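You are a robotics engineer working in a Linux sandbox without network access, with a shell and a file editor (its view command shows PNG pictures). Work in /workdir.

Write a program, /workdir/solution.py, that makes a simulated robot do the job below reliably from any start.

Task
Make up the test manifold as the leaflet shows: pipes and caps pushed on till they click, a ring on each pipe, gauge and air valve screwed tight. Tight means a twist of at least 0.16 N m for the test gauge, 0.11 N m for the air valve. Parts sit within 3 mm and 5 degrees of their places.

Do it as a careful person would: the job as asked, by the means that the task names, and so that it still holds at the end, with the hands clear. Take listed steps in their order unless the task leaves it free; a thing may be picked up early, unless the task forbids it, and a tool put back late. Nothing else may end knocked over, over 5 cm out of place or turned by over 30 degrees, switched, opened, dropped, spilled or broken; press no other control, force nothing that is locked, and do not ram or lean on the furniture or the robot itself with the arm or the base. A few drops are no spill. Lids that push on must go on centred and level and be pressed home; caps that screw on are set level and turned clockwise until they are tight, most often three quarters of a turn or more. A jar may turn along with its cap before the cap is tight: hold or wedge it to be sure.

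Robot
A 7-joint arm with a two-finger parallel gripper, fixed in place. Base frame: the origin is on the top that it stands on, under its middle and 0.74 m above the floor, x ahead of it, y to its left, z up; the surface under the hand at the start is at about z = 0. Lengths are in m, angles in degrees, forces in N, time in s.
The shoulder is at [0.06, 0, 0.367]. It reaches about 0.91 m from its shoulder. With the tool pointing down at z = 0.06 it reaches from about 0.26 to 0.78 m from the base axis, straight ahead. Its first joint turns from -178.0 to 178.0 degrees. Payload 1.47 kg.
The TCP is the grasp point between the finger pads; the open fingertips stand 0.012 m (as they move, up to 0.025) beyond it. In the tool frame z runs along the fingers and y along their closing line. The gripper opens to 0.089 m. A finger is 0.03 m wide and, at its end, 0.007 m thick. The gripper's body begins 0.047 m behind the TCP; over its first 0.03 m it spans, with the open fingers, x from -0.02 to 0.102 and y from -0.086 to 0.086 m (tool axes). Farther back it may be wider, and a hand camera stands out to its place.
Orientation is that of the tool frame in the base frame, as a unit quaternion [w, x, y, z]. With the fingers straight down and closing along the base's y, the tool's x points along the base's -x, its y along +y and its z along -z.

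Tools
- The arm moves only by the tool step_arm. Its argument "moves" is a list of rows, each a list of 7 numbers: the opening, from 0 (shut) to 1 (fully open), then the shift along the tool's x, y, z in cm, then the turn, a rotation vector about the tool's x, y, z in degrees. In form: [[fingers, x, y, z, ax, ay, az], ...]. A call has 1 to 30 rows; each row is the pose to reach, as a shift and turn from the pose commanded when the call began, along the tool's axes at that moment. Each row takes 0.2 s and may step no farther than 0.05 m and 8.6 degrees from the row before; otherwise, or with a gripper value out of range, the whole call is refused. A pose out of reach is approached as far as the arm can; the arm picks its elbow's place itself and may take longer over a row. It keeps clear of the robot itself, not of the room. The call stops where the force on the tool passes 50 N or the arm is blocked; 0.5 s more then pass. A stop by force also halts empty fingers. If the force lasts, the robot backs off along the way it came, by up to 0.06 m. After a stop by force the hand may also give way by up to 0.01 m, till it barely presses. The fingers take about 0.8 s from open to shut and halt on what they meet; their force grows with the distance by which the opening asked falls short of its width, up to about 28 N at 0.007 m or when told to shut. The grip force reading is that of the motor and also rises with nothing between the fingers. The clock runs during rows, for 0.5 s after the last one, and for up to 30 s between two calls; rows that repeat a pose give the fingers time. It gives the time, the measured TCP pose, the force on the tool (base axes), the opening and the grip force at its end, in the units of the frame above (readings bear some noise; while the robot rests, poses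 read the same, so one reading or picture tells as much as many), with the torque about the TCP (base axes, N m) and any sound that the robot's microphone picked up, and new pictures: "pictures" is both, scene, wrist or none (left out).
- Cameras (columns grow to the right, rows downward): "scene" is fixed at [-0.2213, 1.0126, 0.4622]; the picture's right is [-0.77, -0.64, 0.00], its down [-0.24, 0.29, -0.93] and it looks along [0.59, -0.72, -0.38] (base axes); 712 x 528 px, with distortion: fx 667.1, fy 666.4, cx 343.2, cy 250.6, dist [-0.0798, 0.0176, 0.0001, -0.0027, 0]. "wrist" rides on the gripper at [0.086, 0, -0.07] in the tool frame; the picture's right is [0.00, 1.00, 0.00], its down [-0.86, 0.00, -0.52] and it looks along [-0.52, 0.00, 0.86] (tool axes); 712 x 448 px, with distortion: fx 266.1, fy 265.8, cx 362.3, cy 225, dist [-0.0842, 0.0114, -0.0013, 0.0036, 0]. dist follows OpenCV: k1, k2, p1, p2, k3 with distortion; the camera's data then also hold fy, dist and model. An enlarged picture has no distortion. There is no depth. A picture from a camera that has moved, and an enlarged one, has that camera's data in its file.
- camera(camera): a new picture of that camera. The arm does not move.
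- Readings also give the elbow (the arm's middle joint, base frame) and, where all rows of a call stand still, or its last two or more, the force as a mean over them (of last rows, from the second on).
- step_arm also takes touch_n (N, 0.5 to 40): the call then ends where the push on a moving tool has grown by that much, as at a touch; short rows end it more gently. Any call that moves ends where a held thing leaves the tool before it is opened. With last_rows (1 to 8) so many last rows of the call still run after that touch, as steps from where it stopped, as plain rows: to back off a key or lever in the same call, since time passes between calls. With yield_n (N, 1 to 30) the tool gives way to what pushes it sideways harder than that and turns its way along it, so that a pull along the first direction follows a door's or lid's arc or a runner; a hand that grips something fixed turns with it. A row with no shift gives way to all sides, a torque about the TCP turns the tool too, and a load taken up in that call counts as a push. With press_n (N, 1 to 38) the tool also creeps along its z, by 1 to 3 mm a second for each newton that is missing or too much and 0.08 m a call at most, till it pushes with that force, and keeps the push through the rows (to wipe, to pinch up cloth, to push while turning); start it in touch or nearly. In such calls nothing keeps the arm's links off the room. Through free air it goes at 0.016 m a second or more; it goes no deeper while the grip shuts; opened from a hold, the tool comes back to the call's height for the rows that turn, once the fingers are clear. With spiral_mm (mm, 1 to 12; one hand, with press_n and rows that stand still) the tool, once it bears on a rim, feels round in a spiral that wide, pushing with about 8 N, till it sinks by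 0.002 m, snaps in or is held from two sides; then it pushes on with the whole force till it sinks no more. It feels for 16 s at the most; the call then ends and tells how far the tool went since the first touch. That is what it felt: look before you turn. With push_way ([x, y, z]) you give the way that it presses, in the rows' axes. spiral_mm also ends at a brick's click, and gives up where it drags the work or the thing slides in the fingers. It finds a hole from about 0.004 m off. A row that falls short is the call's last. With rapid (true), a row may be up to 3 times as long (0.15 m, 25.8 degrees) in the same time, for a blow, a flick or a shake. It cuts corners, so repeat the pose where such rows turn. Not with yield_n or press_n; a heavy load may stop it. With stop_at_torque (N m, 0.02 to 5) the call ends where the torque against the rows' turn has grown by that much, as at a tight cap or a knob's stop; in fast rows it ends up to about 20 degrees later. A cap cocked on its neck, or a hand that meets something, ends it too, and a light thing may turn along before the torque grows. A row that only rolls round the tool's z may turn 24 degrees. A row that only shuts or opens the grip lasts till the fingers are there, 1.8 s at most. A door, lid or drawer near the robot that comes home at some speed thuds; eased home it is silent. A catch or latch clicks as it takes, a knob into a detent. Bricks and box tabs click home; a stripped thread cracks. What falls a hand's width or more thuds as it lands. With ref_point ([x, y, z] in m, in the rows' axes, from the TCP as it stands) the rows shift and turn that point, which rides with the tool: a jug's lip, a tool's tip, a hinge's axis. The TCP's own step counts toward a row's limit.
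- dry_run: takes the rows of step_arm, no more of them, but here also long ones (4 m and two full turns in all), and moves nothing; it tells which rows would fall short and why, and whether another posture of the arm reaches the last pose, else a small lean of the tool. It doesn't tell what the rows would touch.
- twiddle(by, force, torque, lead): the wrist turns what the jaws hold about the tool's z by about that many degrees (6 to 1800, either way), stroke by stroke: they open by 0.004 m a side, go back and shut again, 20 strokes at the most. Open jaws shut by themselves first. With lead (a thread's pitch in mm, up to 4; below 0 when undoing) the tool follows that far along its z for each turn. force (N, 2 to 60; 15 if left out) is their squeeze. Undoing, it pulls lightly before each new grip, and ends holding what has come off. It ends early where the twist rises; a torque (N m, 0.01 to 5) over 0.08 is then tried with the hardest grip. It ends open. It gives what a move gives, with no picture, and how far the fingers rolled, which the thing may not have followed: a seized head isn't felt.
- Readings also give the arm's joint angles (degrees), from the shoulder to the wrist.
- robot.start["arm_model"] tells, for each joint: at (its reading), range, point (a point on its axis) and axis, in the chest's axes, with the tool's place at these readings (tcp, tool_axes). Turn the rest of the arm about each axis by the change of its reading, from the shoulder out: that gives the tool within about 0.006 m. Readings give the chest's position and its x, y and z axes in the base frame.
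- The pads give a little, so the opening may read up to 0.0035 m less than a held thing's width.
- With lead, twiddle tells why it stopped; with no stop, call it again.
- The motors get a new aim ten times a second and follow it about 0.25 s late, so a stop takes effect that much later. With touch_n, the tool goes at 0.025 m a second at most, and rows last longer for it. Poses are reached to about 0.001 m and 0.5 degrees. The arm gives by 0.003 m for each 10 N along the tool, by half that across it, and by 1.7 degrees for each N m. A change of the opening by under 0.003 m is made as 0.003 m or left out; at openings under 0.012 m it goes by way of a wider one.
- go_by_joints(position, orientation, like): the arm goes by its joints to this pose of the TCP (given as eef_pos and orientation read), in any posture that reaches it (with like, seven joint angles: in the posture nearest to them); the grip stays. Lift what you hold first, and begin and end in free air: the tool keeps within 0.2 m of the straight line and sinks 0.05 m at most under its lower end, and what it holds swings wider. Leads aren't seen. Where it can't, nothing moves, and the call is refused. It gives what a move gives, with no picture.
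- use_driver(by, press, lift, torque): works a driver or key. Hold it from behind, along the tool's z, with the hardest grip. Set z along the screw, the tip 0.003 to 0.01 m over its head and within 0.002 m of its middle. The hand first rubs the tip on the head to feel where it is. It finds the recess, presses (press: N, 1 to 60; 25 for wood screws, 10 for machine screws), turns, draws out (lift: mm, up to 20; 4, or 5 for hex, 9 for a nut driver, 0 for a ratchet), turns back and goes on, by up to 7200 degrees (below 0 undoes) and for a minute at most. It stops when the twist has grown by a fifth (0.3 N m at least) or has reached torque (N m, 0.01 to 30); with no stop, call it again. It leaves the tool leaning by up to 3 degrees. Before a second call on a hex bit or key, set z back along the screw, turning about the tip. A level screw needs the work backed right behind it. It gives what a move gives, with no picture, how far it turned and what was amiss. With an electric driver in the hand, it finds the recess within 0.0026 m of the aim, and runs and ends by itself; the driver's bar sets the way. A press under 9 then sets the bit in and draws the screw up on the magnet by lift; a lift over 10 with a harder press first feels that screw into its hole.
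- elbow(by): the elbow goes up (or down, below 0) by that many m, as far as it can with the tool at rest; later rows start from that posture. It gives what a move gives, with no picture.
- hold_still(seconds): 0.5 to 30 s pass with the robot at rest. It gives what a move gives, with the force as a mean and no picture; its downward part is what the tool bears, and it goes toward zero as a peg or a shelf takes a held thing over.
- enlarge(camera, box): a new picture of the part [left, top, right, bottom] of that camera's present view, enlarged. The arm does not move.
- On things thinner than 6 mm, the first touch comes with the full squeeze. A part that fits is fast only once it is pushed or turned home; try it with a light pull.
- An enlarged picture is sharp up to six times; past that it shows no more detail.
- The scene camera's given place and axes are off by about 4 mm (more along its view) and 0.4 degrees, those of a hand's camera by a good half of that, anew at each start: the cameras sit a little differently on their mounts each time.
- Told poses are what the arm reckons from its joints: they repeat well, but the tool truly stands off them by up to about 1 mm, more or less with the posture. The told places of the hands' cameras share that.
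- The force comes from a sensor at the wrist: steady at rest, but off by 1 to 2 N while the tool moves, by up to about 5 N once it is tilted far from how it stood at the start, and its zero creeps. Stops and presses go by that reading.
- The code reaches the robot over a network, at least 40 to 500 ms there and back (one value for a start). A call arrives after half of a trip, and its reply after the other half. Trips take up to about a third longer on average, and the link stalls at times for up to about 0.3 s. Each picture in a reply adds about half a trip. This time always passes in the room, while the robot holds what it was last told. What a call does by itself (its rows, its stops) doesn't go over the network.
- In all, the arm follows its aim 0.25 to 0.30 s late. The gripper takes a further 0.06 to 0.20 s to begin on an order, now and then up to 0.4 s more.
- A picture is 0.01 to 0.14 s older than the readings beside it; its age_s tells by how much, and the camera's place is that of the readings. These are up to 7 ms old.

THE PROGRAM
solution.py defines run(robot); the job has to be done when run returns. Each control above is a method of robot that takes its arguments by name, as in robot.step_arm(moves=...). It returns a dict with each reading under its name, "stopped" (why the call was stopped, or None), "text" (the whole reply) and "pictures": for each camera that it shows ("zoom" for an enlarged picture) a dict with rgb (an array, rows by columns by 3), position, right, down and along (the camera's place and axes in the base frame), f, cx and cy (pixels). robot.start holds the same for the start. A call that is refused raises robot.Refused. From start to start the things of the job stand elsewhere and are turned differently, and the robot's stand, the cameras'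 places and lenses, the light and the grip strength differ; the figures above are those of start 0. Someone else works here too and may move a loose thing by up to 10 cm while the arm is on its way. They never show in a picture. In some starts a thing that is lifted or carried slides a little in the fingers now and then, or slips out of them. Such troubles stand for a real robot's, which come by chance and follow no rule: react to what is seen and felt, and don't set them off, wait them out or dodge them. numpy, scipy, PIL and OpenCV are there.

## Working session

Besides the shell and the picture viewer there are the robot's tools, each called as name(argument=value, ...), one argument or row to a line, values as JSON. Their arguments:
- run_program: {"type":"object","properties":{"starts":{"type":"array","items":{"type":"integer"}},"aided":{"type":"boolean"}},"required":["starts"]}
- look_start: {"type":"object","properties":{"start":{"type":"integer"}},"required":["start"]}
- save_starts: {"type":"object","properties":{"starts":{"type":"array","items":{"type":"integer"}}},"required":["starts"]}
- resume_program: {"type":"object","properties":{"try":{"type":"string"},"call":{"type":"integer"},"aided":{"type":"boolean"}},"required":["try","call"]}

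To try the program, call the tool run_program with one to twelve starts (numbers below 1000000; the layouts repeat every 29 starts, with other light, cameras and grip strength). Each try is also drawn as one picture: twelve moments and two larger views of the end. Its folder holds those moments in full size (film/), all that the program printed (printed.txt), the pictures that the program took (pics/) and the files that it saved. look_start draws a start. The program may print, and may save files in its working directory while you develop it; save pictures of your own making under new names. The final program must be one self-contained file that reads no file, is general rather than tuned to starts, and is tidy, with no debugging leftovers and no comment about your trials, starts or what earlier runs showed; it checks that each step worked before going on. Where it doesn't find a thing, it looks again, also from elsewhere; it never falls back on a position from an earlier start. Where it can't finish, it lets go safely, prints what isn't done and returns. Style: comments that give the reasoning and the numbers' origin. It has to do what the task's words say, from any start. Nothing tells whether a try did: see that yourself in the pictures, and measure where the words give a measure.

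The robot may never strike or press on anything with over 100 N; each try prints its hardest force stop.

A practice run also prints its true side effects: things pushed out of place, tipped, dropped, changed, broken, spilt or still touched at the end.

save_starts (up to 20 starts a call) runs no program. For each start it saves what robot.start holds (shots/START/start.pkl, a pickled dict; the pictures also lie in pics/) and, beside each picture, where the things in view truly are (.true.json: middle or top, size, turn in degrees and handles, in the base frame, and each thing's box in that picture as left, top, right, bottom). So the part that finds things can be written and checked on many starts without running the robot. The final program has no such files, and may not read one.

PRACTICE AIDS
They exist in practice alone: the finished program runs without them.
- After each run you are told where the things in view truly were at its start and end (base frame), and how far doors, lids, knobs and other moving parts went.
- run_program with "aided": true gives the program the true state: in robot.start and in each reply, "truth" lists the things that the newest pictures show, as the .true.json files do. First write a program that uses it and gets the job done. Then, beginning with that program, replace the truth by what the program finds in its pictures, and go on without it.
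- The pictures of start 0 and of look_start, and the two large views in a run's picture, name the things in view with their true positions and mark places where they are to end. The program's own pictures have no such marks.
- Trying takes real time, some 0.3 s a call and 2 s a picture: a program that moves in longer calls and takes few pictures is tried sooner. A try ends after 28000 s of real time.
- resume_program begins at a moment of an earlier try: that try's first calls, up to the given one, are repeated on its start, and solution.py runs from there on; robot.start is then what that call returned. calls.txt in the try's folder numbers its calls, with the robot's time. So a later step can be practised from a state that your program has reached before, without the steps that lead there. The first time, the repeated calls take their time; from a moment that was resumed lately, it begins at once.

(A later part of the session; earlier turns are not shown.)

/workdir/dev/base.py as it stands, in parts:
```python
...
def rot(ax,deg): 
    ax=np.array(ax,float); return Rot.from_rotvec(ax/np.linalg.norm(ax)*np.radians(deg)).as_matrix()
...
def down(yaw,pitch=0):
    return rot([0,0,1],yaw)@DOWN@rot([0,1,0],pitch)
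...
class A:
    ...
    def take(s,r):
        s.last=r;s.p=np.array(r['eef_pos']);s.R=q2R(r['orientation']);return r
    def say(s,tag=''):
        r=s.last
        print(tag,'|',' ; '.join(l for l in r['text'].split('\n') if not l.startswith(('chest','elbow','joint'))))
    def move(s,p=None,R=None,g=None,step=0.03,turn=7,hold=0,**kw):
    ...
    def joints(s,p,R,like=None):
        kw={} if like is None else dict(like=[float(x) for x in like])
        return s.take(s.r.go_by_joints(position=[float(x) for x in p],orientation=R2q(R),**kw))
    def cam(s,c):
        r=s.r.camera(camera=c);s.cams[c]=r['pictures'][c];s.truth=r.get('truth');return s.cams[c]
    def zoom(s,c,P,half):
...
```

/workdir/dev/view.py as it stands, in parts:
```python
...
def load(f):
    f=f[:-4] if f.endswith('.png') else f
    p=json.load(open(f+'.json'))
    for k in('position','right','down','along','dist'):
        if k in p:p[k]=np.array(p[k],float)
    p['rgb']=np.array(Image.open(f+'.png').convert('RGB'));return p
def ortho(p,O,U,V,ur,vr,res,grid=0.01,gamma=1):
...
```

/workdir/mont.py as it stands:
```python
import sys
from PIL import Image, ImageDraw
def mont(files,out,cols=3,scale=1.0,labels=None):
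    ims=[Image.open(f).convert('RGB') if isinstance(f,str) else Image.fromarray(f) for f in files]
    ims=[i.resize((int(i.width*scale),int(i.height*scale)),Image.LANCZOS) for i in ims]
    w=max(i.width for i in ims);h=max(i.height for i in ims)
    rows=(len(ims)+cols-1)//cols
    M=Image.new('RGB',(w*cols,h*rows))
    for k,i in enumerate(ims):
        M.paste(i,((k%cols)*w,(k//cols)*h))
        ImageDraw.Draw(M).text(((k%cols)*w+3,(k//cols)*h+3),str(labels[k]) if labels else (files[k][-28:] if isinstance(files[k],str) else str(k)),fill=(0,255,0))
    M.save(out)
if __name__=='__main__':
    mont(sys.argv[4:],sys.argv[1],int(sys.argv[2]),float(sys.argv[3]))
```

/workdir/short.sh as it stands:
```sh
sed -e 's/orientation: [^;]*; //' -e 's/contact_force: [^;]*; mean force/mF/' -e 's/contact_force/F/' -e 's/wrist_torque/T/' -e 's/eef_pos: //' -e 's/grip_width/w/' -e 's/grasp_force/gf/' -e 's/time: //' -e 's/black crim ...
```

```bash
cd /workdir; sh short.sh $(ls -d runs/* | tail -1)/printed.txt | cut -c1-900 | grep -v '^ *$'
```

```text
at | 5.8 ; [0.3274, 0.0942, 0.0661] ; F: [-0.3, -0.1, 0.2] ; T: [0.02, -0.04, 0.01] ; w: 0.05 ; gf: 0.1
grip | 7.7 ; [0.3272, 0.0943, 0.0657] ; mF: [-0.08, 0.04, 0.26] ; T: [-0.01, -0.04, 0.0] ; w: 0.0241 ; gf: 27.5
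up | 9.5 ; [0.3266, 0.0934, 0.196] ; F: [-0.1, 0.2, -0.3] ; T: [-0.02, 0.0, 0.01] ; w: 0.0241 ; gf: 27.3
hover | 13.8 ; [0.3404, 0.3832, 0.1373] ; F: [0.3, 0.0, -0.7] ; T: [0.0, 0.06, 0.01] ; w: 0.0241 ; gf: 28.0
touch | 15.8 ; [0.3398, 0.3847, 0.128] ; F: [0.7, 0.8, -2.3] ; T: [0.04, -0.01, -0.02] ; w: 0.0241 ; gf: 27.7 ; stopped in row 7: the force on the tool changed by as much as was asked; the commanded pose now lies on the row's line, as far along as the tool got
lift | 17.1 ; [0.3398, 0.3847, 0.128] ; F: [-0.1, -0.4, -0.1] ; T: [0.03, 0.0, 0.02] ; w: 0.0241 ; gf: 28.0 ; stopped in row 3: the force on the tool changed by as much as was asked; the commanded pose now lies on the row's line, as far along as the tool got
   TRUTH [('test gauge', [0.34, 0.385, 0.101], -40.0, 0)]
touch | 18.8 ; [0.3398, 0.3847, 0.128] ; F: [-0.1, 0.0, 0.4] ; T: [0.02, 0.0, 0.04] ; w: 0.0241 ; gf: 28.0 ; stopped in row 3: the force on the tool changed by as much as was asked; the commanded pose now lies on the row's line, as far along as the tool got
open | 20.9 ; [0.34, 0.3845, 0.1279] ; mF: [0.09, -0.01, 0.27] ; T: [0.0, 0.02, 0.0] ; w: 0.0747 ; gf: 0.0
   TRUTH [('test gauge', [0.34, 0.385, 0.101], -40.0, 0)]
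shut | 22.8 ; [0.34, 0.3845, 0.1279] ; mF: [0.14, 0.05, 0.31] ; T: [-0.02, 0.02, 0.0] ; w: 0.0241 ; gf: 28.4
turn | 28.4 ; [0.3394, 0.385, 0.1269] ; F: [-2.2, 2.2, 0.3] ; T: [-0.05, -0.03, 0.03] ; w: 0.0241 ; gf: 27.3
   TRUTH [('test gauge', [0.34, 0.384, 0.101], 140.0, 0)]
turn | 41.1 ; [0.3389, 0.385, 0.1264] ; F: [-2.5, 2.1, 0.3] ; T: [0.0, 0.01, 0.04] ; w: 0.0241 ; gf: 28.4
   TRUTH [('test gauge', [0.34, 0.384, 0.1], -40.0, 0)]
turn | 52.5 ; [0.3389, 0.3851, 0.1262] ; F: [-2.4, 1.7, 0.1] ; T: [-0.01, 0.0, 0.02] ; w: 0.0241 ; gf: 28.2
   TRUTH [('test gauge', [0.34, 0.384, 0.099], 140.0, 0)]
turn | 63.7 ; [0.3394, 0.3845, 0.1252] ; F: [-2.5, 1.8, 0.3] ; T: [-0.01, 0.03, 0.04] ; w: 0.0241 ; gf: 27.9
   TRUTH [('test gauge', [0.34, 0.384, 0.099], -40.0, 0)]
turn | 75.8 ; [0.339, 0.3853, 0.1243] ; F: [-2.2, 2.0, 0.2] ; T: [-0.06, 0.0, 0.04] ; w: 0.0241 ; gf: 27.8
   TRUTH [('test gauge', [0.34, 0.384, 0.098], 140.0, 0)]
turn | 85.1 ; [0.3395, 0.3842, 0.1241] ; F: [-3.5, -0.8, 1.3] ; T: [-0.02, -0.03, 0.03] ; w: 0.0241 ; gf: 28.3
   TRUTH [('test gauge', [0.34, 0.384, 0.097], 20.0, 0)]
0 -162.2 0.04 0.0241 None | 1 -164.3 0.04 0.0241 None | 2 -166.0 0.04 0.0241 None | 3 -168.1 0.04 0.0241 None | 4 -169.9 0.04 0.0241 None | 5 -172.1 0.05 0.0241 None | 6 -173.8 0.04 0.0241 None | 7 -175.8 0.05 0.0241 None | 8 -178.1 0.04 0.0241 None | 9 179.8 0.04 0.0241 None | 10 177.9 0.04 0.0241 None | 11 176.0 0.04 0.0241 None | 12 173.8 0.03 0.0241 None | 13 171.9 0.04 0.0241 None | 14 170.1 0.03 0.0241 None | 15 168.1 0.04 0.0241 None | 16 166.0 0.06 0.0241 None | 17 163.9 0.09 0.0241 None | 18 161.8 0.11 0.0241 None |    TRUTH [('test gauge', [0.34, 0.384, 0.097], -18.0, 0)]
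19 160.0 0.14 0.0241 None | 20 158.1 0.16 0.0241 None | 21 156.5 0.18 0.0241 None |    TRUTH [('test gauge', [0.34, 0.384, 0.097], -24.0, 0)]
22 154.3 0.2 0.0241 None | 23 152.1 0.23 0.0241 None | 24 150.5 0.25 0.0241 None |    TRUTH [('test gauge', [0.34, 0.384, 0.097], -29.0, 0)]
25 148.4 0.25 0.0241 None | 26 146.5 0.29 0.0241 None | 27 144.7 0.3 0.0241 None |    TRUTH [('test gauge', [0.34, 0.384, 0.097], -35.0, 0)]
28 142.4 0.3 0.0241 None | 29 140.4 0.31 0.0241 None | 30 139.5 0.78 0.0244 None |    TRUTH [('test gauge', [0.34, 0.384, 0.097], -40.0, 0)]
31 138.1 1.22 0.0252 None | 32 136.0 1.22 0.0259 None | 33 133.9 1.33 0.0274 None |    TRUTH [('test gauge', [0.34, 0.384, 0.097], -40.0, 0)]
34 132.4 1.37 0.0285 None | 35 130.5 1.44 0.0292 None | 36 128.3 1.4 0.0303 None |    TRUTH [('test gauge', [0.34, 0.384, 0.097], -40.0, 0)]
37 125.9 1.29 0.0307 None | 38 123.9 1.26 0.0311 None | 39 121.8 1.18 0.0314 None |    TRUTH [('test gauge', [0.34, 0.383, 0.097], -45.0, 0)]
40 119.9 1.15 0.0318 None | 41 117.7 1.15 0.0326 None | 42 115.5 1.08 0.0329 None |    TRUTH [('test gauge', [0.341, 0.383, 0.097], -50.0, 0)]
43 113.9 1.16 0.0329 None | 44 111.9 1.16 0.0333 None | 45 109.8 1.1 0.0337 None |    TRUTH [('test gauge', [0.341, 0.382, 0.097], -54.0, 0)]
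46 108.1 1.25 0.0337 None | 47 105.9 1.12 0.034 None | 48 103.8 1.0 0.034 None |    TRUTH [('test gauge', [0.34, 0.383, 0.097], -59.0, 0)]
49 101.3 0.83 0.034 None | 50 99.4 0.9 0.034 None | 51 97.4 0.94 0.034 None |    TRUTH [('test gauge', [0.341, 0.383, 0.097], -66.0, 0)]
52 95.5 0.91 0.034 None | 53 93.5 0.9 0.034 None | 54 91.5 0.91 0.034 None |    TRUTH [('test gauge', [0.34, 0.383, 0.097], -71.0, 0)]
55 89.7 0.97 0.034 None | 56 87.6 0.87 0.034 None | 57 85.5 0.81 0.034 None |    TRUTH [('test gauge', [0.34, 0.383, 0.097], -78.0, 0)]
58 83.4 0.89 0.034 None | 59 81.6 1.01 0.034 None |    TRUTH [('test gauge', [0.34, 0.383, 0.097], -81.0, 0)]
```

```bash
cd /workdir
cat > dev/e5.py <<'E'
def tr(a,n):
    print('   TRUTH',[(t['name'],t['centre'],t['yaw'],t['tilt']) for t in (a.truth or []) if n in t['name']])
def rows(a,rs,**kw):
    return a.take(a.r.step_arm(moves=[[a.g]+list(map(float,r)) for r in rs],**kw))
def run(robot):
    a=A(robot);W=1/0.0888;Z=np.array([0,0,1.])
    R=down(-89)
    P=np.array([.327,.094,.066]);T=np.array([.34,.385,0])
    a.joints(P+[0,0,.1],R);a.move(g=.05*W,hold=3)
    a.move(P,R);a.move(g=0,hold=3)
    a.move(P+[0,0,.13],R);a.say('up')
    if a.last['grip_width']>.02:
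        R=down(-40)
        a.move(T+[0,0,.2],R);a.move(T+[.001,0,.0675+.066+.004],R);a.say('hover')
        rows(a,[[0,0,k*.2,0,0,0] for k in range(1,10)],touch_n=4);a.say('touch')
        for k in range(8):
            rows(a,[[0,0,-.05,0,0,-5]]*2);a.say('undo')
        rows(a,[[0,0,0,0,0,10*k] for k in range(1,10)]);a.say('round');a.zoom('scene',T+[0,0,.1],.05);tr(a,'gauge')
        rows(a,[[0,0,k*.2,0,0,0] for k in range(1,10)],touch_n=4);a.say('touch')
        rows(a,[[0,0,-.2*k,0,0,0] for k in range(1,3)],touch_n=4);a.say('lift')
        a.g=.075*W;rows(a,[[0]*6]*2)
        a.move(a.p+[0,0,.1]);a.zoom('scene',T+[0,0,.1],.05);tr(a,'gauge')
    ax=-rot(Z,167+90)@[1,0,0.]
    V=np.array([.295,-.034,.009])
    # which way does the thread point?
    print('thread towards',ax)
    hexc=V+ax*.0055
    t=np.radians(45)
    z=ax*np.sin(t)-Z*np.cos(t);x=ax*np.cos(t)+Z*np.sin(t);R=np.stack([x,np.cross(z,x),z],1)
    corner=hexc-ax*.003-Z*.009
    P=corner-R@[-.016,0,.025]
    a.move(g=.04*W)
    a.joints(P+Z*.12,R);a.say('j');a.move(P+Z*.03,R);a.zoom('wrist',V,.04);a.move(P,R,touch_n=5);a.say('at');a.move(g=0,hold=2);a.say('grip');a.zoom('wrist',V,.04)
    foot=a.R.T@(V+ax*.0245-a.p)
    a.move(P+Z*.2,R);a.say('up');a.zoom('wrist',V+Z*.2,.04);tr(a,'valve')
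    R2=rot(np.cross(ax,-Z),90)@R
    print(R2@R.T@ax,R2[:,2])
    az=np.degrees(np.arctan2(R2[1,2],R2[0,2]))
    R2=rot(Z,30-az)@R2
    T=np.array([.26,.43,.0675])
    a.joints(T+Z*.1-R2@foot,R2);a.say('j');a.move(T+Z*.004-R2@foot,R2);a.say('hover');a.zoom('wrist',T+Z*.02,.04);a.zoom('scene',T+Z*.02,.05);tr(a,'valve')
    a.move(a.p-Z*.014,touch_n=4);a.say('touch');a.zoom('scene',T+Z*.02,.05);tr(a,'valve')
    if (a.p+R2@foot)[2]>.0645:
        rows(a,[[0]*6]*3,press_n=5,spiral_mm=3,push_way=list(map(float,R2.T@-Z)));a.say('spiral')
    a.g=.04*W;rows(a,[[0]*6]*2);a.move(a.p-R2[:,2]*.05);a.move(a.p+Z*.07);a.zoom('scene',T+Z*.02,.05);tr(a,'valve')
    R=down(30+30)
    a.joints(T+Z*.12,R);a.zoom('wrist',T+Z*.02,.04);a.move([T[0],T[1],.0755+.025],R,touch_n=5);a.say('top')
    a.g=0;rows(a,[[0]*6]*2);a.say('shut')
    r=a.take(robot.twiddle(by=1300,force=15,torque=.16,lead=1.4));a.say('twiddle');a.zoom('scene',T+Z*.02,.05);tr(a,'valve')
    a.g=0;rows(a,[[0]*6]*2);a.say('shut')
    for k in range(14):
        rows(a,[[0,0,0,0,0,2]]*2);r=a.last
        print(k,round(np.degrees(np.arctan2(-a.R[1,0],-a.R[0,0])),1),r['wrist_torque'][2],r['grip_width'],r.get('heard'),end=' | ')
        if r['wrist_torque'][2]>.4:break
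    for k in range(20):
        rows(a,[[0,0,0,0,0,-2]]*2);r=a.last
        print(k,round(np.degrees(np.arctan2(-a.R[1,0],-a.R[0,0])),1),r['wrist_torque'][2],r['grip_width'],end=' | ')
    print(' '*3000)
E
cat dev/base.py dev/e5.py > solution.py
python3 - <<'E'
import sys; sys.path.insert(0,'dev')
from view import *
d='runs/007_start7/pics/'
ax=-rot([0,0,1],167+90)@[1,0,0.]
ims=[ortho(load(d+'004_zoom'),[.295,-.034,.009],ax,np.cross([0,0,-1],ax),(-.03,.03),(-.02,.02),.0001,.005,gamma=.7)]
p=load(d+'030_zoom');ims.append(ortho(p,[.34,.385,.072],p['right'],[0,0,-1],(-.03,.03),(-.05,.0),.0001,.005,gamma=.7))
mont(ims,'tmp/a.png',2)
E
```

```text
Traceback (most recent call last):
  File "<stdin>", line 6, in <module>
  File "/workdir/dev/view.py", line 7, in load
    p=json.load(open(f+'.json'))
                ~~~~^^^^^^^^^^^
FileNotFoundError: [Errno 2] No such file or directory: 'runs/007_start7/pics/030_zoom.json'
```

View /workdir/tmp/a.png

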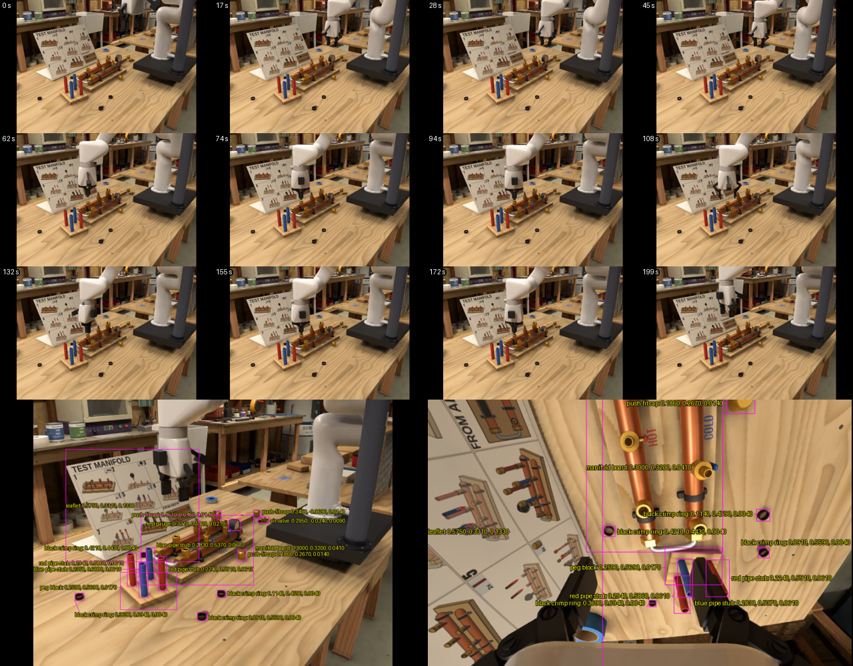

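```bash
cd /workdir; ls runs/007_start7/pics/*zoom.png | head -9 | xargs -n1 basename | tr '\n' ' '; python3 - <<'E'
import sys,glob; sys.path.insert(0,'dev')
from view import *
F=sorted(glob.glob('runs/007_start7/pics/*zoom.png'))
ax=-rot([0,0,1],167+90)@[1,0,0.]
ims=[ortho(load(F[0]),[.295,-.034,.009],ax,np.cross([0,0,-1],ax),(-.03,.03),(-.02,.02),.0001,.005,gamma=.7)]
p=load(F[7]);ims.append(ortho(p,[.34,.385,.072],p['right'],[0,0,-1],(-.035,.035),(-.06,.015),.00014,.005,gamma=.7))
mont(ims,'tmp/a.png',2)
E
```

```text
004_zoom.png 009_zoom.png 014_zoom.png 019_zoom.png 020_zoom.png 025_zoom.png 028_zoom.png 029_zoom.png 045_zoom.png 
```

View /workdir/tmp/a.png

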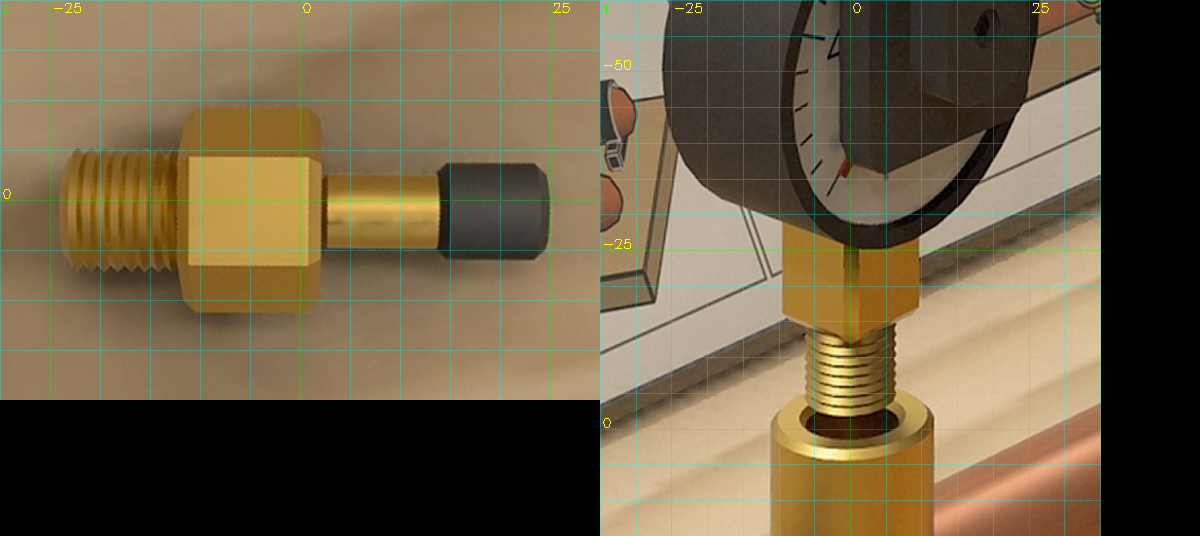

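```bash
cd /workdir
sed -i 's/ax=-rot(Z,167+90)/ax=rot(Z,167+90)/' dev/e5.py; cat dev/base.py dev/e5.py > solution.py
```

```text
(no output)
```

run_program(
  starts=[7],
  aided=true,
)

```text
start 7: the program crashed; ended at 49 s after 33 calls; force stops 0; side effects: header air is still touched; picture: runs/010_start7/film.png
truly, at the start (base frame, m): black crimp ring middle [0.421, 0.443, 0.004], turned -47.0 degrees; black crimp ring middle [0.369, 0.694, 0.004], turned 28.0 degrees; black crimp ring middle [0.091, 0.559, 0.004], turned 2.0 degrees; black crimp ring middle [0.114, 0.459, 0.004], turned 90.0 degrees; blue pipe stub middle [0.235, 0.6, 0.061], turned -103.0 degrees; blue pipe stub middle [0.283, 0.537, 0.061], turned -103.0 degrees; red pipe stub middle [0.224, 0.551, 0.061], turned -103.0 degrees; red pipe stub middle [0.294, 0.586, 0.061], turned -103.0 degrees; push-fit cap middle [0.345, -0.069, 0.014], turned 15.0 degrees; push-fit cap middle [0.186, 0.267, 0.014], turned -9.0 degrees; push-fit cap middle [0.451, 0.046, 0.014], turned 35.0 degrees; test gauge middle [0.327, 0.094, 0.039], turned -89.0 degrees; air valve middle [0.295, -0.034, 0.009], turned 167.0 degrees; peg block middle [0.259, 0.569, 0.017], turned -103.0 degrees; manifold board middle [0.3, 0.32, 0.041], turned -90.0 degrees
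truly, at the end (base frame, m): black crimp ring middle [0.421, 0.443, 0.004], turned -47.0 degrees; black crimp ring middle [0.369, 0.694, 0.004], turned 28.0 degrees; black crimp ring middle [0.091, 0.559, 0.004], turned 2.0 degrees; black crimp ring middle [0.114, 0.459, 0.004], turned 90.0 degrees; blue pipe stub middle [0.235, 0.6, 0.061], turned -103.0 degrees; blue pipe stub middle [0.283, 0.537, 0.061], turned -103.0 degrees; red pipe stub middle [0.224, 0.551, 0.061], turned -103.0 degrees; red pipe stub middle [0.294, 0.586, 0.061], turned -103.0 degrees; push-fit cap middle [0.176, 0.028, 0.014], turned -56.0 degrees; push-fit cap middle [0.345, -0.069, 0.014], turned 15.0 degrees; push-fit cap middle [0.186, 0.267, 0.014], turned -9.0 degrees; push-fit cap middle [0.451, 0.046, 0.014], turned 35.0 degrees; test gauge middle [0.341, 0.385, 0.101], turned -90.0 degrees; air valve middle [0.295, -0.034, 0.209], turned 168.0 degrees; gauge block middle [0.37, 0.04, 0.01], turned -90.0 degrees; thread tape spool middle [0.6, -0.1, 0.008], turned -90.0 degrees
orque: [0.07, 0.02, 0.0] ; grip_width: 0.0241 ; grasp_force: 27.6 ; stopped in row 6: the force on the tool changed by as much as was asked; the commanded pose now lies on the row's line, as far along as the tool got
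lift | time: 30.9 ; eef_pos: [0.3406, 0.3845, 0.1338] ; orientation: [-0.002, 0.708, 0.707, -0.001] ; contact_force: [0.0, -0.1, -0.3] ; wrist_torque: [0.02, 0.0, 0.0] ; grip_width: 0.0241 ; grasp_force: 28.0
   TRUTH [('test gauge', [0.341, 0.385, 0.101], -90.0, 0)]
thread towards [-0.22495105 -0.97437006  0.        ]
j | time: 40.4 ; eef_pos: [0.2957, -0.0304, 0.1489] ; orientation: [-0.3, -0.576, 0.723, -0.237] ; contact_force: [0.6, -0.5, -0.6] ; wrist_torque: [-0.02, 0.07, -0.08] ; grip_width: 0.04 ; grasp_force: 0.0
at | time: 44.0 ; eef_pos: [0.2961, -0.0298, 0.0289] ; orientation: [-0.3, -0.575, 0.723, -0.237] ; contact_force: [0.6, -0.4, -0.2] ; wrist_torque: [0.01, 0.07, -0.08] ; grip_width: 0.0396 ; grasp_force: 0.1
grip | time: 45.8 ; eef_pos: [0.296, -0.03, 0.0291] ; orientation: [-0.296, -0.575, 0.725, -0.236] ; contact_force: [0.7, -0.5, -0.3] ; mean force: [0.72, -0.39, -0.31] ; wrist_torque: [-0.01, 0.09, -0.09] ; grip_width: 0.0207 ; grasp_force: 28.1
up | time: 48.6 ; eef_pos: [0.296, -0.0297, 0.2291] ; orientation: [-0.3, -0.575, 0.723, -0.238] ; contact_force: [0.5, -1.1, -0.4] ; wrist_torque: [0.09, 0.06, -0.09] ; grip_width: 0.0207 ; grasp_force: 27.4
   TRUTH [('air valve', [0.295, -0.034, 0.209], 168.0, 90)]
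[-1.85057112e-17  2.27264463e-16 -1.00000000e+00] [ 0.15906442  0.68898368 -0.70710678]
Traceback (most recent call last):
  File "solution.py", line 102, in run
    a.joints(T+Z*.1-R2@foot,R2);a.say('j');a.move(T+Z*.004-R2@foot,R2);a.say('hover');a.zoom('wrist',T+Z*.02,.04);a.zoom('scene',T+Z*.02,.05);tr(a,'valve')
    ~~~~~~~~^^^^^^^^^^^^^^^^^^^
  File "solution.py", line 47, in joints
    return s.take(s.r.go_by_joints(position=[float(x) for x in p],orientation=R2q(R),**kw))
                  ~~~~~~~~~~~~~~~~^^^^^^^^^^^^^^^^^^^^^^^^^^^^^^^^^^^^^^^^^^^^^^^^^^^^^^^^
Refused: it found no way there; nothing moved
```

```bash
cd /workdir; d=$(ls -d runs/* | tail -1); sh short.sh $d/printed.txt | sed 's/; the commanded.*//' | cut -c1-1100 | grep -v '^ *$' | sed 's/ *$//'; python3 mont.py tmp/a.png 4 0.55 $d/pics/*zoom.png
```

```text
up | 9.5 ; [0.3263, 0.0944, 0.1961] ; F: [-0.3, 0.1, -0.9] ; T: [-0.01, -0.03, 0.0] ; w: 0.0241 ; gf: 27.3
hover | 13.8 ; [0.3415, 0.3851, 0.1377] ; F: [0.4, -0.2, -0.6] ; T: [0.02, 0.07, 0.01] ; w: 0.0241 ; gf: 28.0
touch | 15.5 ; [0.3406, 0.3851, 0.1337] ; F: [-0.4, -0.2, 0.4] ; T: [0.03, 0.06, 0.0] ; w: 0.0241 ; gf: 27.7 ; stopped in row 5: the force on the tool changed by as much as was asked
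undo | 16.6 ; [0.3408, 0.3848, 0.1344] ; F: [0.3, -0.1, -0.5] ; T: [0.01, 0.04, 0.01] ; w: 0.0241 ; gf: 28.0
undo | 17.8 ; [0.3411, 0.3846, 0.1348] ; F: [0.1, 0.1, -0.9] ; T: [-0.01, 0.01, 0.0] ; w: 0.0241 ; gf: 27.8
undo | 18.9 ; [0.3411, 0.3846, 0.1354] ; F: [-0.4, 0.0, -0.7] ; T: [0.0, -0.06, 0.0] ; w: 0.0241 ; gf: 28.1
undo | 20.1 ; [0.3409, 0.3847, 0.1359] ; F: [0.2, -0.1, -0.7] ; T: [0.02, 0.02, 0.0] ; w: 0.0241 ; gf: 28.2
undo | 21.3 ; [0.341, 0.3845, 0.1365] ; F: [0.3, 0.1, -0.6] ; T: [-0.02, 0.05, 0.0] ; w: 0.0241 ; gf: 27.8
undo | 22.4 ; [0.341, 0.385, 0.1371] ; F: [0.2, 0.2, -0.8] ; T: [-0.03, 0.03, 0.01] ; w: 0.0241 ; gf: 28.0
undo | 23.6 ; [0.3415, 0.3848, 0.1375] ; F: [-0.1, 0.2, -0.6] ; T: [-0.04, -0.01, 0.0] ; w: 0.0241 ; gf: 27.9
undo | 24.8 ; [0.3413, 0.3844, 0.1379] ; F: [0.1, 0.0, -0.6] ; T: [0.0, 0.02, 0.0] ; w: 0.0241 ; gf: 27.8
round | 27.5 ; [0.3409, 0.3849, 0.1379] ; F: [-0.3, 0.5, -0.6] ; T: [-0.07, -0.04, 0.0] ; w: 0.0241 ; gf: 27.5
   TRUTH [('test gauge', [0.341, 0.384, 0.111], -90.0, 0)]
touch | 29.8 ; [0.341, 0.3848, 0.1302] ; F: [0.1, 0.7, -0.8] ; T: [0.07, 0.02, 0.0] ; w: 0.0241 ; gf: 27.6 ; stopped in row 6: the force on the tool changed by as much as was asked
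lift | 30.9 ; [0.3406, 0.3845, 0.1338] ; F: [0.0, -0.1, -0.3] ; T: [0.02, 0.0, 0.0] ; w: 0.0241 ; gf: 28.0
   TRUTH [('test gauge', [0.341, 0.385, 0.101], -90.0, 0)]
thread towards [-0.22495105 -0.97437006  0.        ]
j | 40.4 ; [0.2957, -0.0304, 0.1489] ; F: [0.6, -0.5, -0.6] ; T: [-0.02, 0.07, -0.08] ; w: 0.04 ; gf: 0.0
at | 44.0 ; [0.2961, -0.0298, 0.0289] ; F: [0.6, -0.4, -0.2] ; T: [0.01, 0.07, -0.08] ; w: 0.0396 ; gf: 0.1
grip | 45.8 ; [0.296, -0.03, 0.0291] ; mF: [0.72, -0.39, -0.31] ; T: [-0.01, 0.09, -0.09] ; w: 0.0207 ; gf: 28.1
up | 48.6 ; [0.296, -0.0297, 0.2291] ; F: [0.5, -1.1, -0.4] ; T: [0.09, 0.06, -0.09] ; w: 0.0207 ; gf: 27.4
   TRUTH [('air valve', [0.295, -0.034, 0.209], 168.0, 90)]
[-1.85057112e-17  2.27264463e-16 -1.00000000e+00] [ 0.15906442  0.68898368 -0.70710678]
Traceback (most recent call last):
  File "solution.py", line 102, in run
    a.joints(T+Z*.1-R2@foot,R2);a.say('j');a.move(T+Z*.004-R2@foot,R2);a.say('hover');a.zoom('wrist',T+Z*.02,.04);a.zoom('scene',T+Z*.02,.05);tr(a,'valve')
    ~~~~~~~~^^^^^^^^^^^^^^^^^^^
  File "solution.py", line 47, in joints
    return s.take(s.r.go_by_joints(position=[float(x) for x in p],orientation=R2q(R),**kw))
                  ~~~~~~~~~~~~~~~~^^^^^^^^^^^^^^^^^^^^^^^^^^^^^^^^^^^^^^^^^^^^^^^^^^^^^^^^
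Refused: it found no way there; nothing moved
```

View /workdir/tmp/a.png

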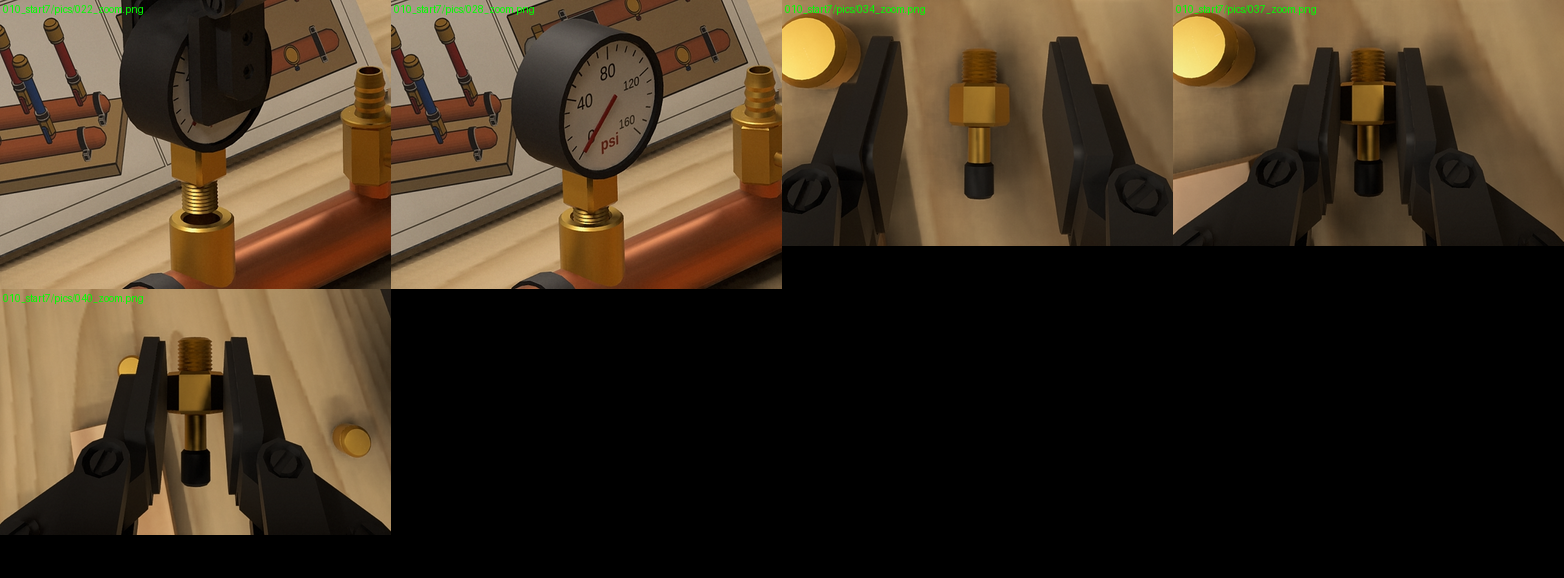

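```bash
cd /workdir
cat > dev/e6.py <<'E'
def run(robot):
    a=A(robot);W=1/0.0888;Z=np.array([0,0,1.])
    a.move([a.p[0],a.p[1],.36])
    a.cam('scene');T=a.truth
    def near(n,P):
        a.cam('scene');T=list(a.truth);a.cam('wrist');T+=a.truth
        L=[t for t in T if t['name']==n]
        return min(L,key=lambda t:np.linalg.norm(np.array(t['centre'])-P))
    n=0
    for t in T:
        k=t['name'].split()[-1];C=np.array(t['centre'])
        if k not in('cap','ring','stub') or not .3<np.hypot(C[0]-.06,C[1])<.66:continue
        az=np.degrees(np.arctan2(C[1],C[0]-.06))
        if k=='stub':az=t['yaw']+90*round((az-t['yaw'])/90)
        R=down(az);z={'cap':.03,'ring':.0268,'stub':.09}[k]
        try:a.joints([C[0],C[1],.33],R)
        except robot.Refused:continue
        a.move([C[0],C[1],z+.06],R,g=.038*W)
        t2=near(t['name'],C);C2=np.array(t2['centre'])
        if np.linalg.norm(C2-C)>.003:print('MOVED',k,C,C2,t2['tilt'],a.last['time']);a.move(a.p+Z*.22);continue
        P=np.array([C[0],C[1],z]);a.move(P,R,touch_n=5)
        if a.last['stopped']:a.say('blocked');a.move([C[0],C[1],.33]);continue
        a.move(g=0,hold=1);off=C-a.p;t0=a.last['time'];w=a.last['grip_width'];lost=False
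        inw=-np.array([C[0]-.06,C[1],0]);inw*=.06/np.linalg.norm(inw)
        for i,Q in enumerate((P+Z*.05,P+Z*.10,P+Z*.2,P+Z*.2+inw,P+Z*.2,P+Z*.03)):
            a.move(Q,R,step=.015)
            if a.last['stopped'] or a.last['grip_width']<.01:
                print('LOST',k,'leg',i,'dt',round(a.last['time']-t0,1),'h',round(a.p[2]-z,3),a.last['stopped'],a.last.get('heard'),a.last['grip_width']);lost=True;break
        a.r.hold_still(seconds=1)
        t3=near(t['name'],a.p+off);d=np.array(t3['centre'])-(C if lost else a.p+off)
        print(k,'t',t0,'w',w,a.last['grip_width'],'moved',(R.T@d*1000).round(0),'tilt',t3['tilt'])
        if not lost:a.move(P,R,touch_n=4)
        a.move(g=.038*W,hold=1);a.move([a.p[0],a.p[1],.33])
    print(' '*3000)
E
cat dev/base.py dev/e6.py > solution.py
```

```text
(no output)
```

run_program(
  starts=[7,5,15,16,11,19],
  aided=true,
)

```text
start 7: the program ran to its end; ended at 232 s after 140 calls; force stops 0; side effects: none; picture: runs/011_start7/film.png
truly, at the start (base frame, m): black crimp ring middle [0.421, 0.443, 0.004], turned -47.0 degrees; black crimp ring middle [0.369, 0.694, 0.004], turned 28.0 degrees; black crimp ring middle [0.091, 0.559, 0.004], turned 2.0 degrees; black crimp ring middle [0.114, 0.459, 0.004], turned 90.0 degrees; blue pipe stub middle [0.235, 0.6, 0.061], turned -103.0 degrees; blue pipe stub middle [0.283, 0.537, 0.061], turned -103.0 degrees; red pipe stub middle [0.224, 0.551, 0.061], turned -103.0 degrees; red pipe stub middle [0.294, 0.586, 0.061], turned -103.0 degrees; push-fit cap middle [0.345, -0.069, 0.014], turned 15.0 degrees; push-fit cap middle [0.186, 0.267, 0.014], turned -9.0 degrees; push-fit cap middle [0.451, 0.046, 0.014], turned 35.0 degrees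; test gauge middle [0.327, 0.094, 0.039], turned -89.0 degrees; air valve middle [0.295, -0.034, 0.009], turned 167.0 degrees; peg block middle [0.259, 0.569, 0.017], turned -103.0 degrees; manifold board middle [0.3, 0.32, 0.041], turned -90.0 degrees
truly, at the end (base frame, m): black crimp ring middle [0.42, 0.443, 0.004], turned -47.0 degrees; black crimp ring middle [0.369, 0.694, 0.004], turned 28.0 degrees; black crimp ring middle [0.092, 0.561, 0.004], turned 10.0 degrees; black crimp ring middle [0.114, 0.459, 0.004], turned 90.0 degrees; blue pipe stub middle [0.236, 0.6, 0.061], turned -86.0 degrees; blue pipe stub middle [0.283, 0.538, 0.061], turned -103.0 degrees; red pipe stub middle [0.224, 0.551, 0.061], turned -103.0 degrees; red pipe stub middle [0.295, 0.586, 0.061], turned -88.0 degrees; push-fit cap middle [0.345, -0.069, 0.014], turned 15.0 degrees; push-fit cap middle [0.186, 0.267, 0.014], turned -9.0 degrees; push-fit cap middle [0.451, 0.046, 0.014], turned 35.0 degrees; test gauge middle [0.327, 0.094, 0.039], turned -89.0 degrees; air valve middle [0.295, -0.034, 0.009], turned 167.0 degrees; gauge block middle [0.37, 0.04, 0.01], turned -90.0 degrees; thread tape spool middle [0.6, -0.1, 0.008], turned -90.0 degrees; leaflet middle [0.575, 0.331, 0.133], turned -89.0 degrees

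start 5: the program ran to its end; ended at 212 s after 140 calls; force stops 0; side effects: none; picture: runs/011_start5/film.png
truly, at the start (base frame, m): black crimp ring middle [0.66, 0.249, 0.004], turned 56.0 degrees; black crimp ring middle [0.542, 0.125, 0.004], turned -143.0 degrees; black crimp ring middle [0.62, 0.212, 0.004], turned -155.0 degrees; black crimp ring middle [0.36, 0.257, 0.004], turned 94.0 degrees; blue pipe stub middle [0.683, 0.122, 0.061], turned -137.0 degrees; blue pipe stub middle [0.687, 0.044, 0.061], turned -137.0 degrees; red pipe stub middle [0.646, 0.088, 0.061], turned -137.0 degrees; red pipe stub middle [0.724, 0.078, 0.061], turned -137.0 degrees; push-fit cap middle [0.375, 0.143, 0.014], turned 81.0 degrees; push-fit cap middle [0.21, -0.122, 0.014], turned -154.0 degrees; push-fit cap middle [0.268, -0.012, 0.014], turned -133.0 degrees; push-fit cap middle [0.164, -0.082, 0.014], turned 132.0 degrees; test gauge middle [0.311, -0.385, 0.012], turned -70.0 degrees; air valve middle [0.14, -0.223, 0.009], turned 80.0 degrees; manifold board middle [0.438, -0.057, 0.041], turned -135.0 degrees; peg block middle [0.685, 0.083, 0.017], turned -137.0 degrees
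truly, at the end (base frame, m): black crimp ring middle [0.66, 0.249, 0.004], turned 56.0 degrees; black crimp ring middle [0.542, 0.125, 0.004], turned -143.0 degrees; black crimp ring middle [0.62, 0.212, 0.004], turned -155.0 degrees; black crimp ring middle [0.359, 0.256, 0.004], turned 94.0 degrees; blue pipe stub middle [0.683, 0.121, 0.061], turned -138.0 degrees; blue pipe stub middle [0.687, 0.044, 0.061], turned -152.0 degrees; red pipe stub middle [0.647, 0.088, 0.061], turned -148.0 degrees; red pipe stub middle [0.724, 0.077, 0.061], turned -138.0 degrees; push-fit cap middle [0.376, 0.143, 0.014], turned 81.0 degrees; push-fit cap middle [0.21, -0.122, 0.014], turned -154.0 degrees; push-fit cap middle [0.268, -0.012, 0.014], turned -133.0 degrees; push-fit cap middle [0.164, -0.082, 0.014], turned 132.0 degrees; test gauge middle [0.311, -0.385, 0.012], turned -70.0 degrees; air valve middle [0.14, -0.223, 0.009], turned 80.0 degrees; manifold board middle [0.438, -0.057, 0.041], turned -135.0 degrees; peg block middle [0.685, 0.083, 0.017], turned -138.0 degrees

start 15: the program ran to its end; ended at 271 s after 170 calls; force stops 0; side effects: none; picture: runs/011_start15/film.png
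truly, at the start (base frame, m): black crimp ring middle [0.426, 0.449, 0.004], turned 138.0 degrees; black crimp ring middle [0.226, 0.391, 0.004], turned 25.0 degrees; black crimp ring middle [0.372, 0.457, 0.004], turned -78.0 degrees; black crimp ring middle [0.459, 0.329, 0.004], turned 152.0 degrees; blue pipe stub middle [0.33, 0.379, 0.061], turned -120.0 degrees; blue pipe stub middle [0.357, 0.306, 0.061], turned -120.0 degrees; red pipe stub middle [0.305, 0.336, 0.061], turned -120.0 degrees; red pipe stub middle [0.382, 0.349, 0.061], turned -120.0 degrees; push-fit cap middle [0.282, -0.217, 0.014], turned -1.0 degrees; push-fit cap middle [0.209, -0.198, 0.014], turned -38.0 degrees; push-fit cap middle [0.338, -0.201, 0.014], turned 52.0 degrees; push-fit cap middle [0.206, -0.25, 0.014], turned -73.0 degrees; test gauge middle [0.404, -0.351, 0.012], turned 92.0 degrees; air valve middle [0.524, -0.172, 0.009], turned -8.0 degrees; manifold board middle [0.35, 0.07, 0.041], turned -90.0 degrees; peg block middle [0.343, 0.343, 0.017], turned -120.0 degrees
truly, at the end (base frame, m): black crimp ring middle [0.425, 0.449, 0.004], turned 138.0 degrees; black crimp ring middle [0.227, 0.39, 0.004], turned 24.0 degrees; black crimp ring middle [0.372, 0.457, 0.004], turned -78.0 degrees; black crimp ring middle [0.46, 0.328, 0.004], turned 151.0 degrees; blue pipe stub middle [0.332, 0.378, 0.061], turned -120.0 degrees; blue pipe stub middle [0.359, 0.304, 0.061], turned -120.0 degrees; red pipe stub middle [0.306, 0.335, 0.061], turned -120.0 degrees; red pipe stub middle [0.383, 0.348, 0.061], turned -120.0 degrees; push-fit cap middle [0.281, -0.219, 0.014], turned 1.0 degrees; push-fit cap middle [0.209, -0.198, 0.014], turned -38.0 degrees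; push-fit cap middle [0.337, -0.202, 0.014], turned 52.0 degrees; push-fit cap middle [0.206, -0.25, 0.014], turned -73.0 degrees; test gauge middle [0.404, -0.351, 0.012], turned 92.0 degrees; air valve middle [0.524, -0.172, 0.009], turned -8.0 degrees; gauge block middle [0.42, -0.21, 0.01], turned -90.0 degrees; manifold board middle [0.35, 0.07, 0.041], turned -90.0 degrees

start 16: the program ran to its end; ended at 335 s after 200 calls; force stops 0; side effects: none; picture: runs/011_start16/film.png
truly, at the start (base frame, m): black crimp ring middle [0.223, 0.371, 0.004], turned 149.0 degrees; black crimp ring middle [0.14, 0.34, 0.004], turned -29.0 degrees; black crimp ring middle [0.306, 0.43, 0.004], turned 32.0 degrees; black crimp ring middle [0.495, 0.271, 0.004], turned -176.0 degrees; blue pipe stub middle [0.394, 0.514, 0.061], turned -111.0 degrees; blue pipe stub middle [0.432, 0.446, 0.061], turned -111.0 degrees; red pipe stub middle [0.376, 0.467, 0.061], turned -111.0 degrees; red pipe stub middle [0.45, 0.492, 0.061], turned -111.0 degrees; push-fit cap middle [0.154, 0.265, 0.014], turned -102.0 degrees; push-fit cap middle [0.236, 0.287, 0.014], turned -57.0 degrees; push-fit cap middle [0.467, 0.067, 0.014], turned 95.0 degrees; push-fit cap middle [0.424, -0.12, 0.014], turned -148.0 degrees; test gauge middle [0.296, -0.154, 0.039], turned 152.0 degrees; air valve middle [0.259, -0.06, 0.009], turned 19.0 degrees; manifold board middle [0.35, 0.17, 0.041], turned -90.0 degrees; peg block middle [0.413, 0.48, 0.017], turned -111.0 degrees
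truly, at the end (base frame, m): black crimp ring middle [0.224, 0.372, 0.004], turned 149.0 degrees; black crimp ring middle [0.139, 0.34, 0.004], turned -29.0 degrees; black crimp ring middle [0.306, 0.431, 0.004], turned 39.0 degrees; black crimp ring middle [0.495, 0.271, 0.004], turned -176.0 degrees; blue pipe stub middle [0.393, 0.514, 0.061], turned -111.0 degrees; blue pipe stub middle [0.431, 0.445, 0.061], turned -111.0 degrees; red pipe stub middle [0.375, 0.467, 0.061], turned -111.0 degrees; red pipe stub middle [0.45, 0.492, 0.061], turned -111.0 degrees; push-fit cap middle [0.154, 0.265, 0.014], turned -102.0 degrees; push-fit cap middle [0.236, 0.288, 0.014], turned -56.0 degrees; push-fit cap middle [0.466, 0.067, 0.014], turned 95.0 degrees; push-fit cap middle [0.424, -0.12, 0.014], turned -148.0 degrees; test gauge middle [0.296, -0.154, 0.039], turned 152.0 degrees; air valve middle [0.259, -0.06, 0.009], turned 19.0 degrees; gauge block middle [0.341, -0.149, 0.01], turned -81.0 degrees; thread tape spool middle [0.65, -0.25, 0.008], turned -90.0 degrees

start 11: the program ran to its end; ended at 258 s after 164 calls; force stops 0; side effects: none; picture: runs/011_start11/film.png
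truly, at the start (base frame, m): black crimp ring middle [0.468, 0.198, 0.004], turned 172.0 degrees; black crimp ring middle [0.375, 0.071, 0.004], turned -60.0 degrees; black crimp ring middle [0.417, 0.149, 0.004], turned 68.0 degrees; black crimp ring middle [0.59, 0.247, 0.004], turned 163.0 degrees; blue pipe stub middle [0.645, 0.173, 0.061], turned -104.0 degrees; blue pipe stub middle [0.691, 0.11, 0.061], turned -104.0 degrees; red pipe stub middle [0.633, 0.125, 0.061], turned -104.0 degrees; red pipe stub middle [0.703, 0.159, 0.061], turned -104.0 degrees; push-fit cap middle [0.517, -0.169, 0.014], turned -157.0 degrees; push-fit cap middle [0.467, -0.186, 0.014], turned -27.0 degrees; push-fit cap middle [0.285, -0.193, 0.014], turned -130.0 degrees; push-fit cap middle [0.096, -0.174, 0.014], turned 160.0 degrees; test gauge middle [0.175, -0.352, 0.012], turned -48.0 degrees; air valve middle [0.423, -0.246, 0.009], turned 104.0 degrees; manifold board middle [0.438, -0.057, 0.041], turned -135.0 degrees; peg block middle [0.668, 0.142, 0.017], turned -104.0 degrees
truly, at the end (base frame, m): black crimp ring middle [0.467, 0.198, 0.004], turned 171.0 degrees; black crimp ring middle [0.375, 0.071, 0.004], turned -60.0 degrees; black crimp ring middle [0.416, 0.149, 0.004], turned 68.0 degrees; black crimp ring middle [0.589, 0.246, 0.004], turned 163.0 degrees; blue pipe stub middle [0.644, 0.174, 0.061], turned -104.0 degrees; blue pipe stub middle [0.692, 0.111, 0.061], turned -104.0 degrees; red pipe stub middle [0.632, 0.125, 0.061], turned -104.0 degrees; red pipe stub middle [0.703, 0.159, 0.061], turned -104.0 degrees; push-fit cap middle [0.516, -0.169, 0.014], turned -156.0 degrees; push-fit cap middle [0.468, -0.187, 0.014], turned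 -28.0 degrees; push-fit cap middle [0.285, -0.193, 0.014], turned -130.0 degrees; push-fit cap middle [0.096, -0.174, 0.014], turned 160.0 degrees; test gauge middle [0.175, -0.352, 0.012], turned -48.0 degrees; air valve middle [0.423, -0.246, 0.009], turned 104.0 degrees; leaflet middle [0.627, -0.283, 0.133], turned -134.0 degrees; manifold board middle [0.438, -0.057, 0.041], turned -135.0 degrees

start 19: the program ran to its end; ended at 226 s after 128 calls; force stops 0; side effects: none; picture: runs/011_start19/film.png
truly, at the start (base frame, m): black crimp ring middle [0.352, 0.245, 0.004], turned -158.0 degrees; black crimp ring middle [0.302, 0.107, 0.004], turned -8.0 degrees; black crimp ring middle [0.259, -0.168, 0.004], turned 167.0 degrees; black crimp ring middle [0.333, -0.126, 0.004], turned 108.0 degrees; blue pipe stub middle [0.393, 0.177, 0.061], turned -57.0 degrees; blue pipe stub middle [0.47, 0.168, 0.061], turned -57.0 degrees; red pipe stub middle [0.42, 0.135, 0.061], turned -57.0 degrees; red pipe stub middle [0.443, 0.21, 0.061], turned -57.0 degrees; push-fit cap middle [0.484, -0.194, 0.014], turned 130.0 degrees; push-fit cap middle [0.766, -0.072, 0.014], turned 140.0 degrees; push-fit cap middle [0.654, -0.382, 0.014], turned 73.0 degrees; push-fit cap middle [0.677, -0.294, 0.014], turned -19.0 degrees; test gauge middle [0.685, -0.009, 0.012], turned 51.0 degrees; air valve middle [0.727, -0.347, 0.009], turned -8.0 degrees; peg block middle [0.431, 0.172, 0.017], turned -57.0 degrees; manifold board middle [0.552, -0.057, 0.041], turned -45.0 degrees
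truly, at the end (base frame, m): black crimp ring middle [0.352, 0.245, 0.004], turned -157.0 degrees; black crimp ring middle [0.302, 0.107, 0.004], turned -8.0 degrees; black crimp ring middle [0.259, -0.168, 0.004], turned 167.0 degrees; black crimp ring middle [0.333, -0.126, 0.004], turned 108.0 degrees; blue pipe stub middle [0.391, 0.177, 0.061], turned -57.0 degrees; blue pipe stub middle [0.47, 0.169, 0.061], turned -57.0 degrees; red pipe stub middle [0.42, 0.134, 0.061], turned -57.0 degrees; red pipe stub middle [0.441, 0.209, 0.061], turned -57.0 degrees; push-fit cap middle [0.484, -0.194, 0.014], turned 131.0 degrees; push-fit cap middle [0.766, -0.072, 0.014], turned 140.0 degrees; push-fit cap middle [0.654, -0.382, 0.014], turned 73.0 degrees; push-fit cap middle [0.677, -0.294, 0.014], turned -19.0 degrees; test gauge middle [0.685, -0.009, 0.012], turned 51.0 degrees; air valve middle [0.727, -0.347, 0.009], turned -8.0 degrees; manifold board middle [0.552, -0.057, 0.041], turned -45.0 degrees; gauge block middle [0.799, -0.205, 0.01], turned -45.0 degrees
```

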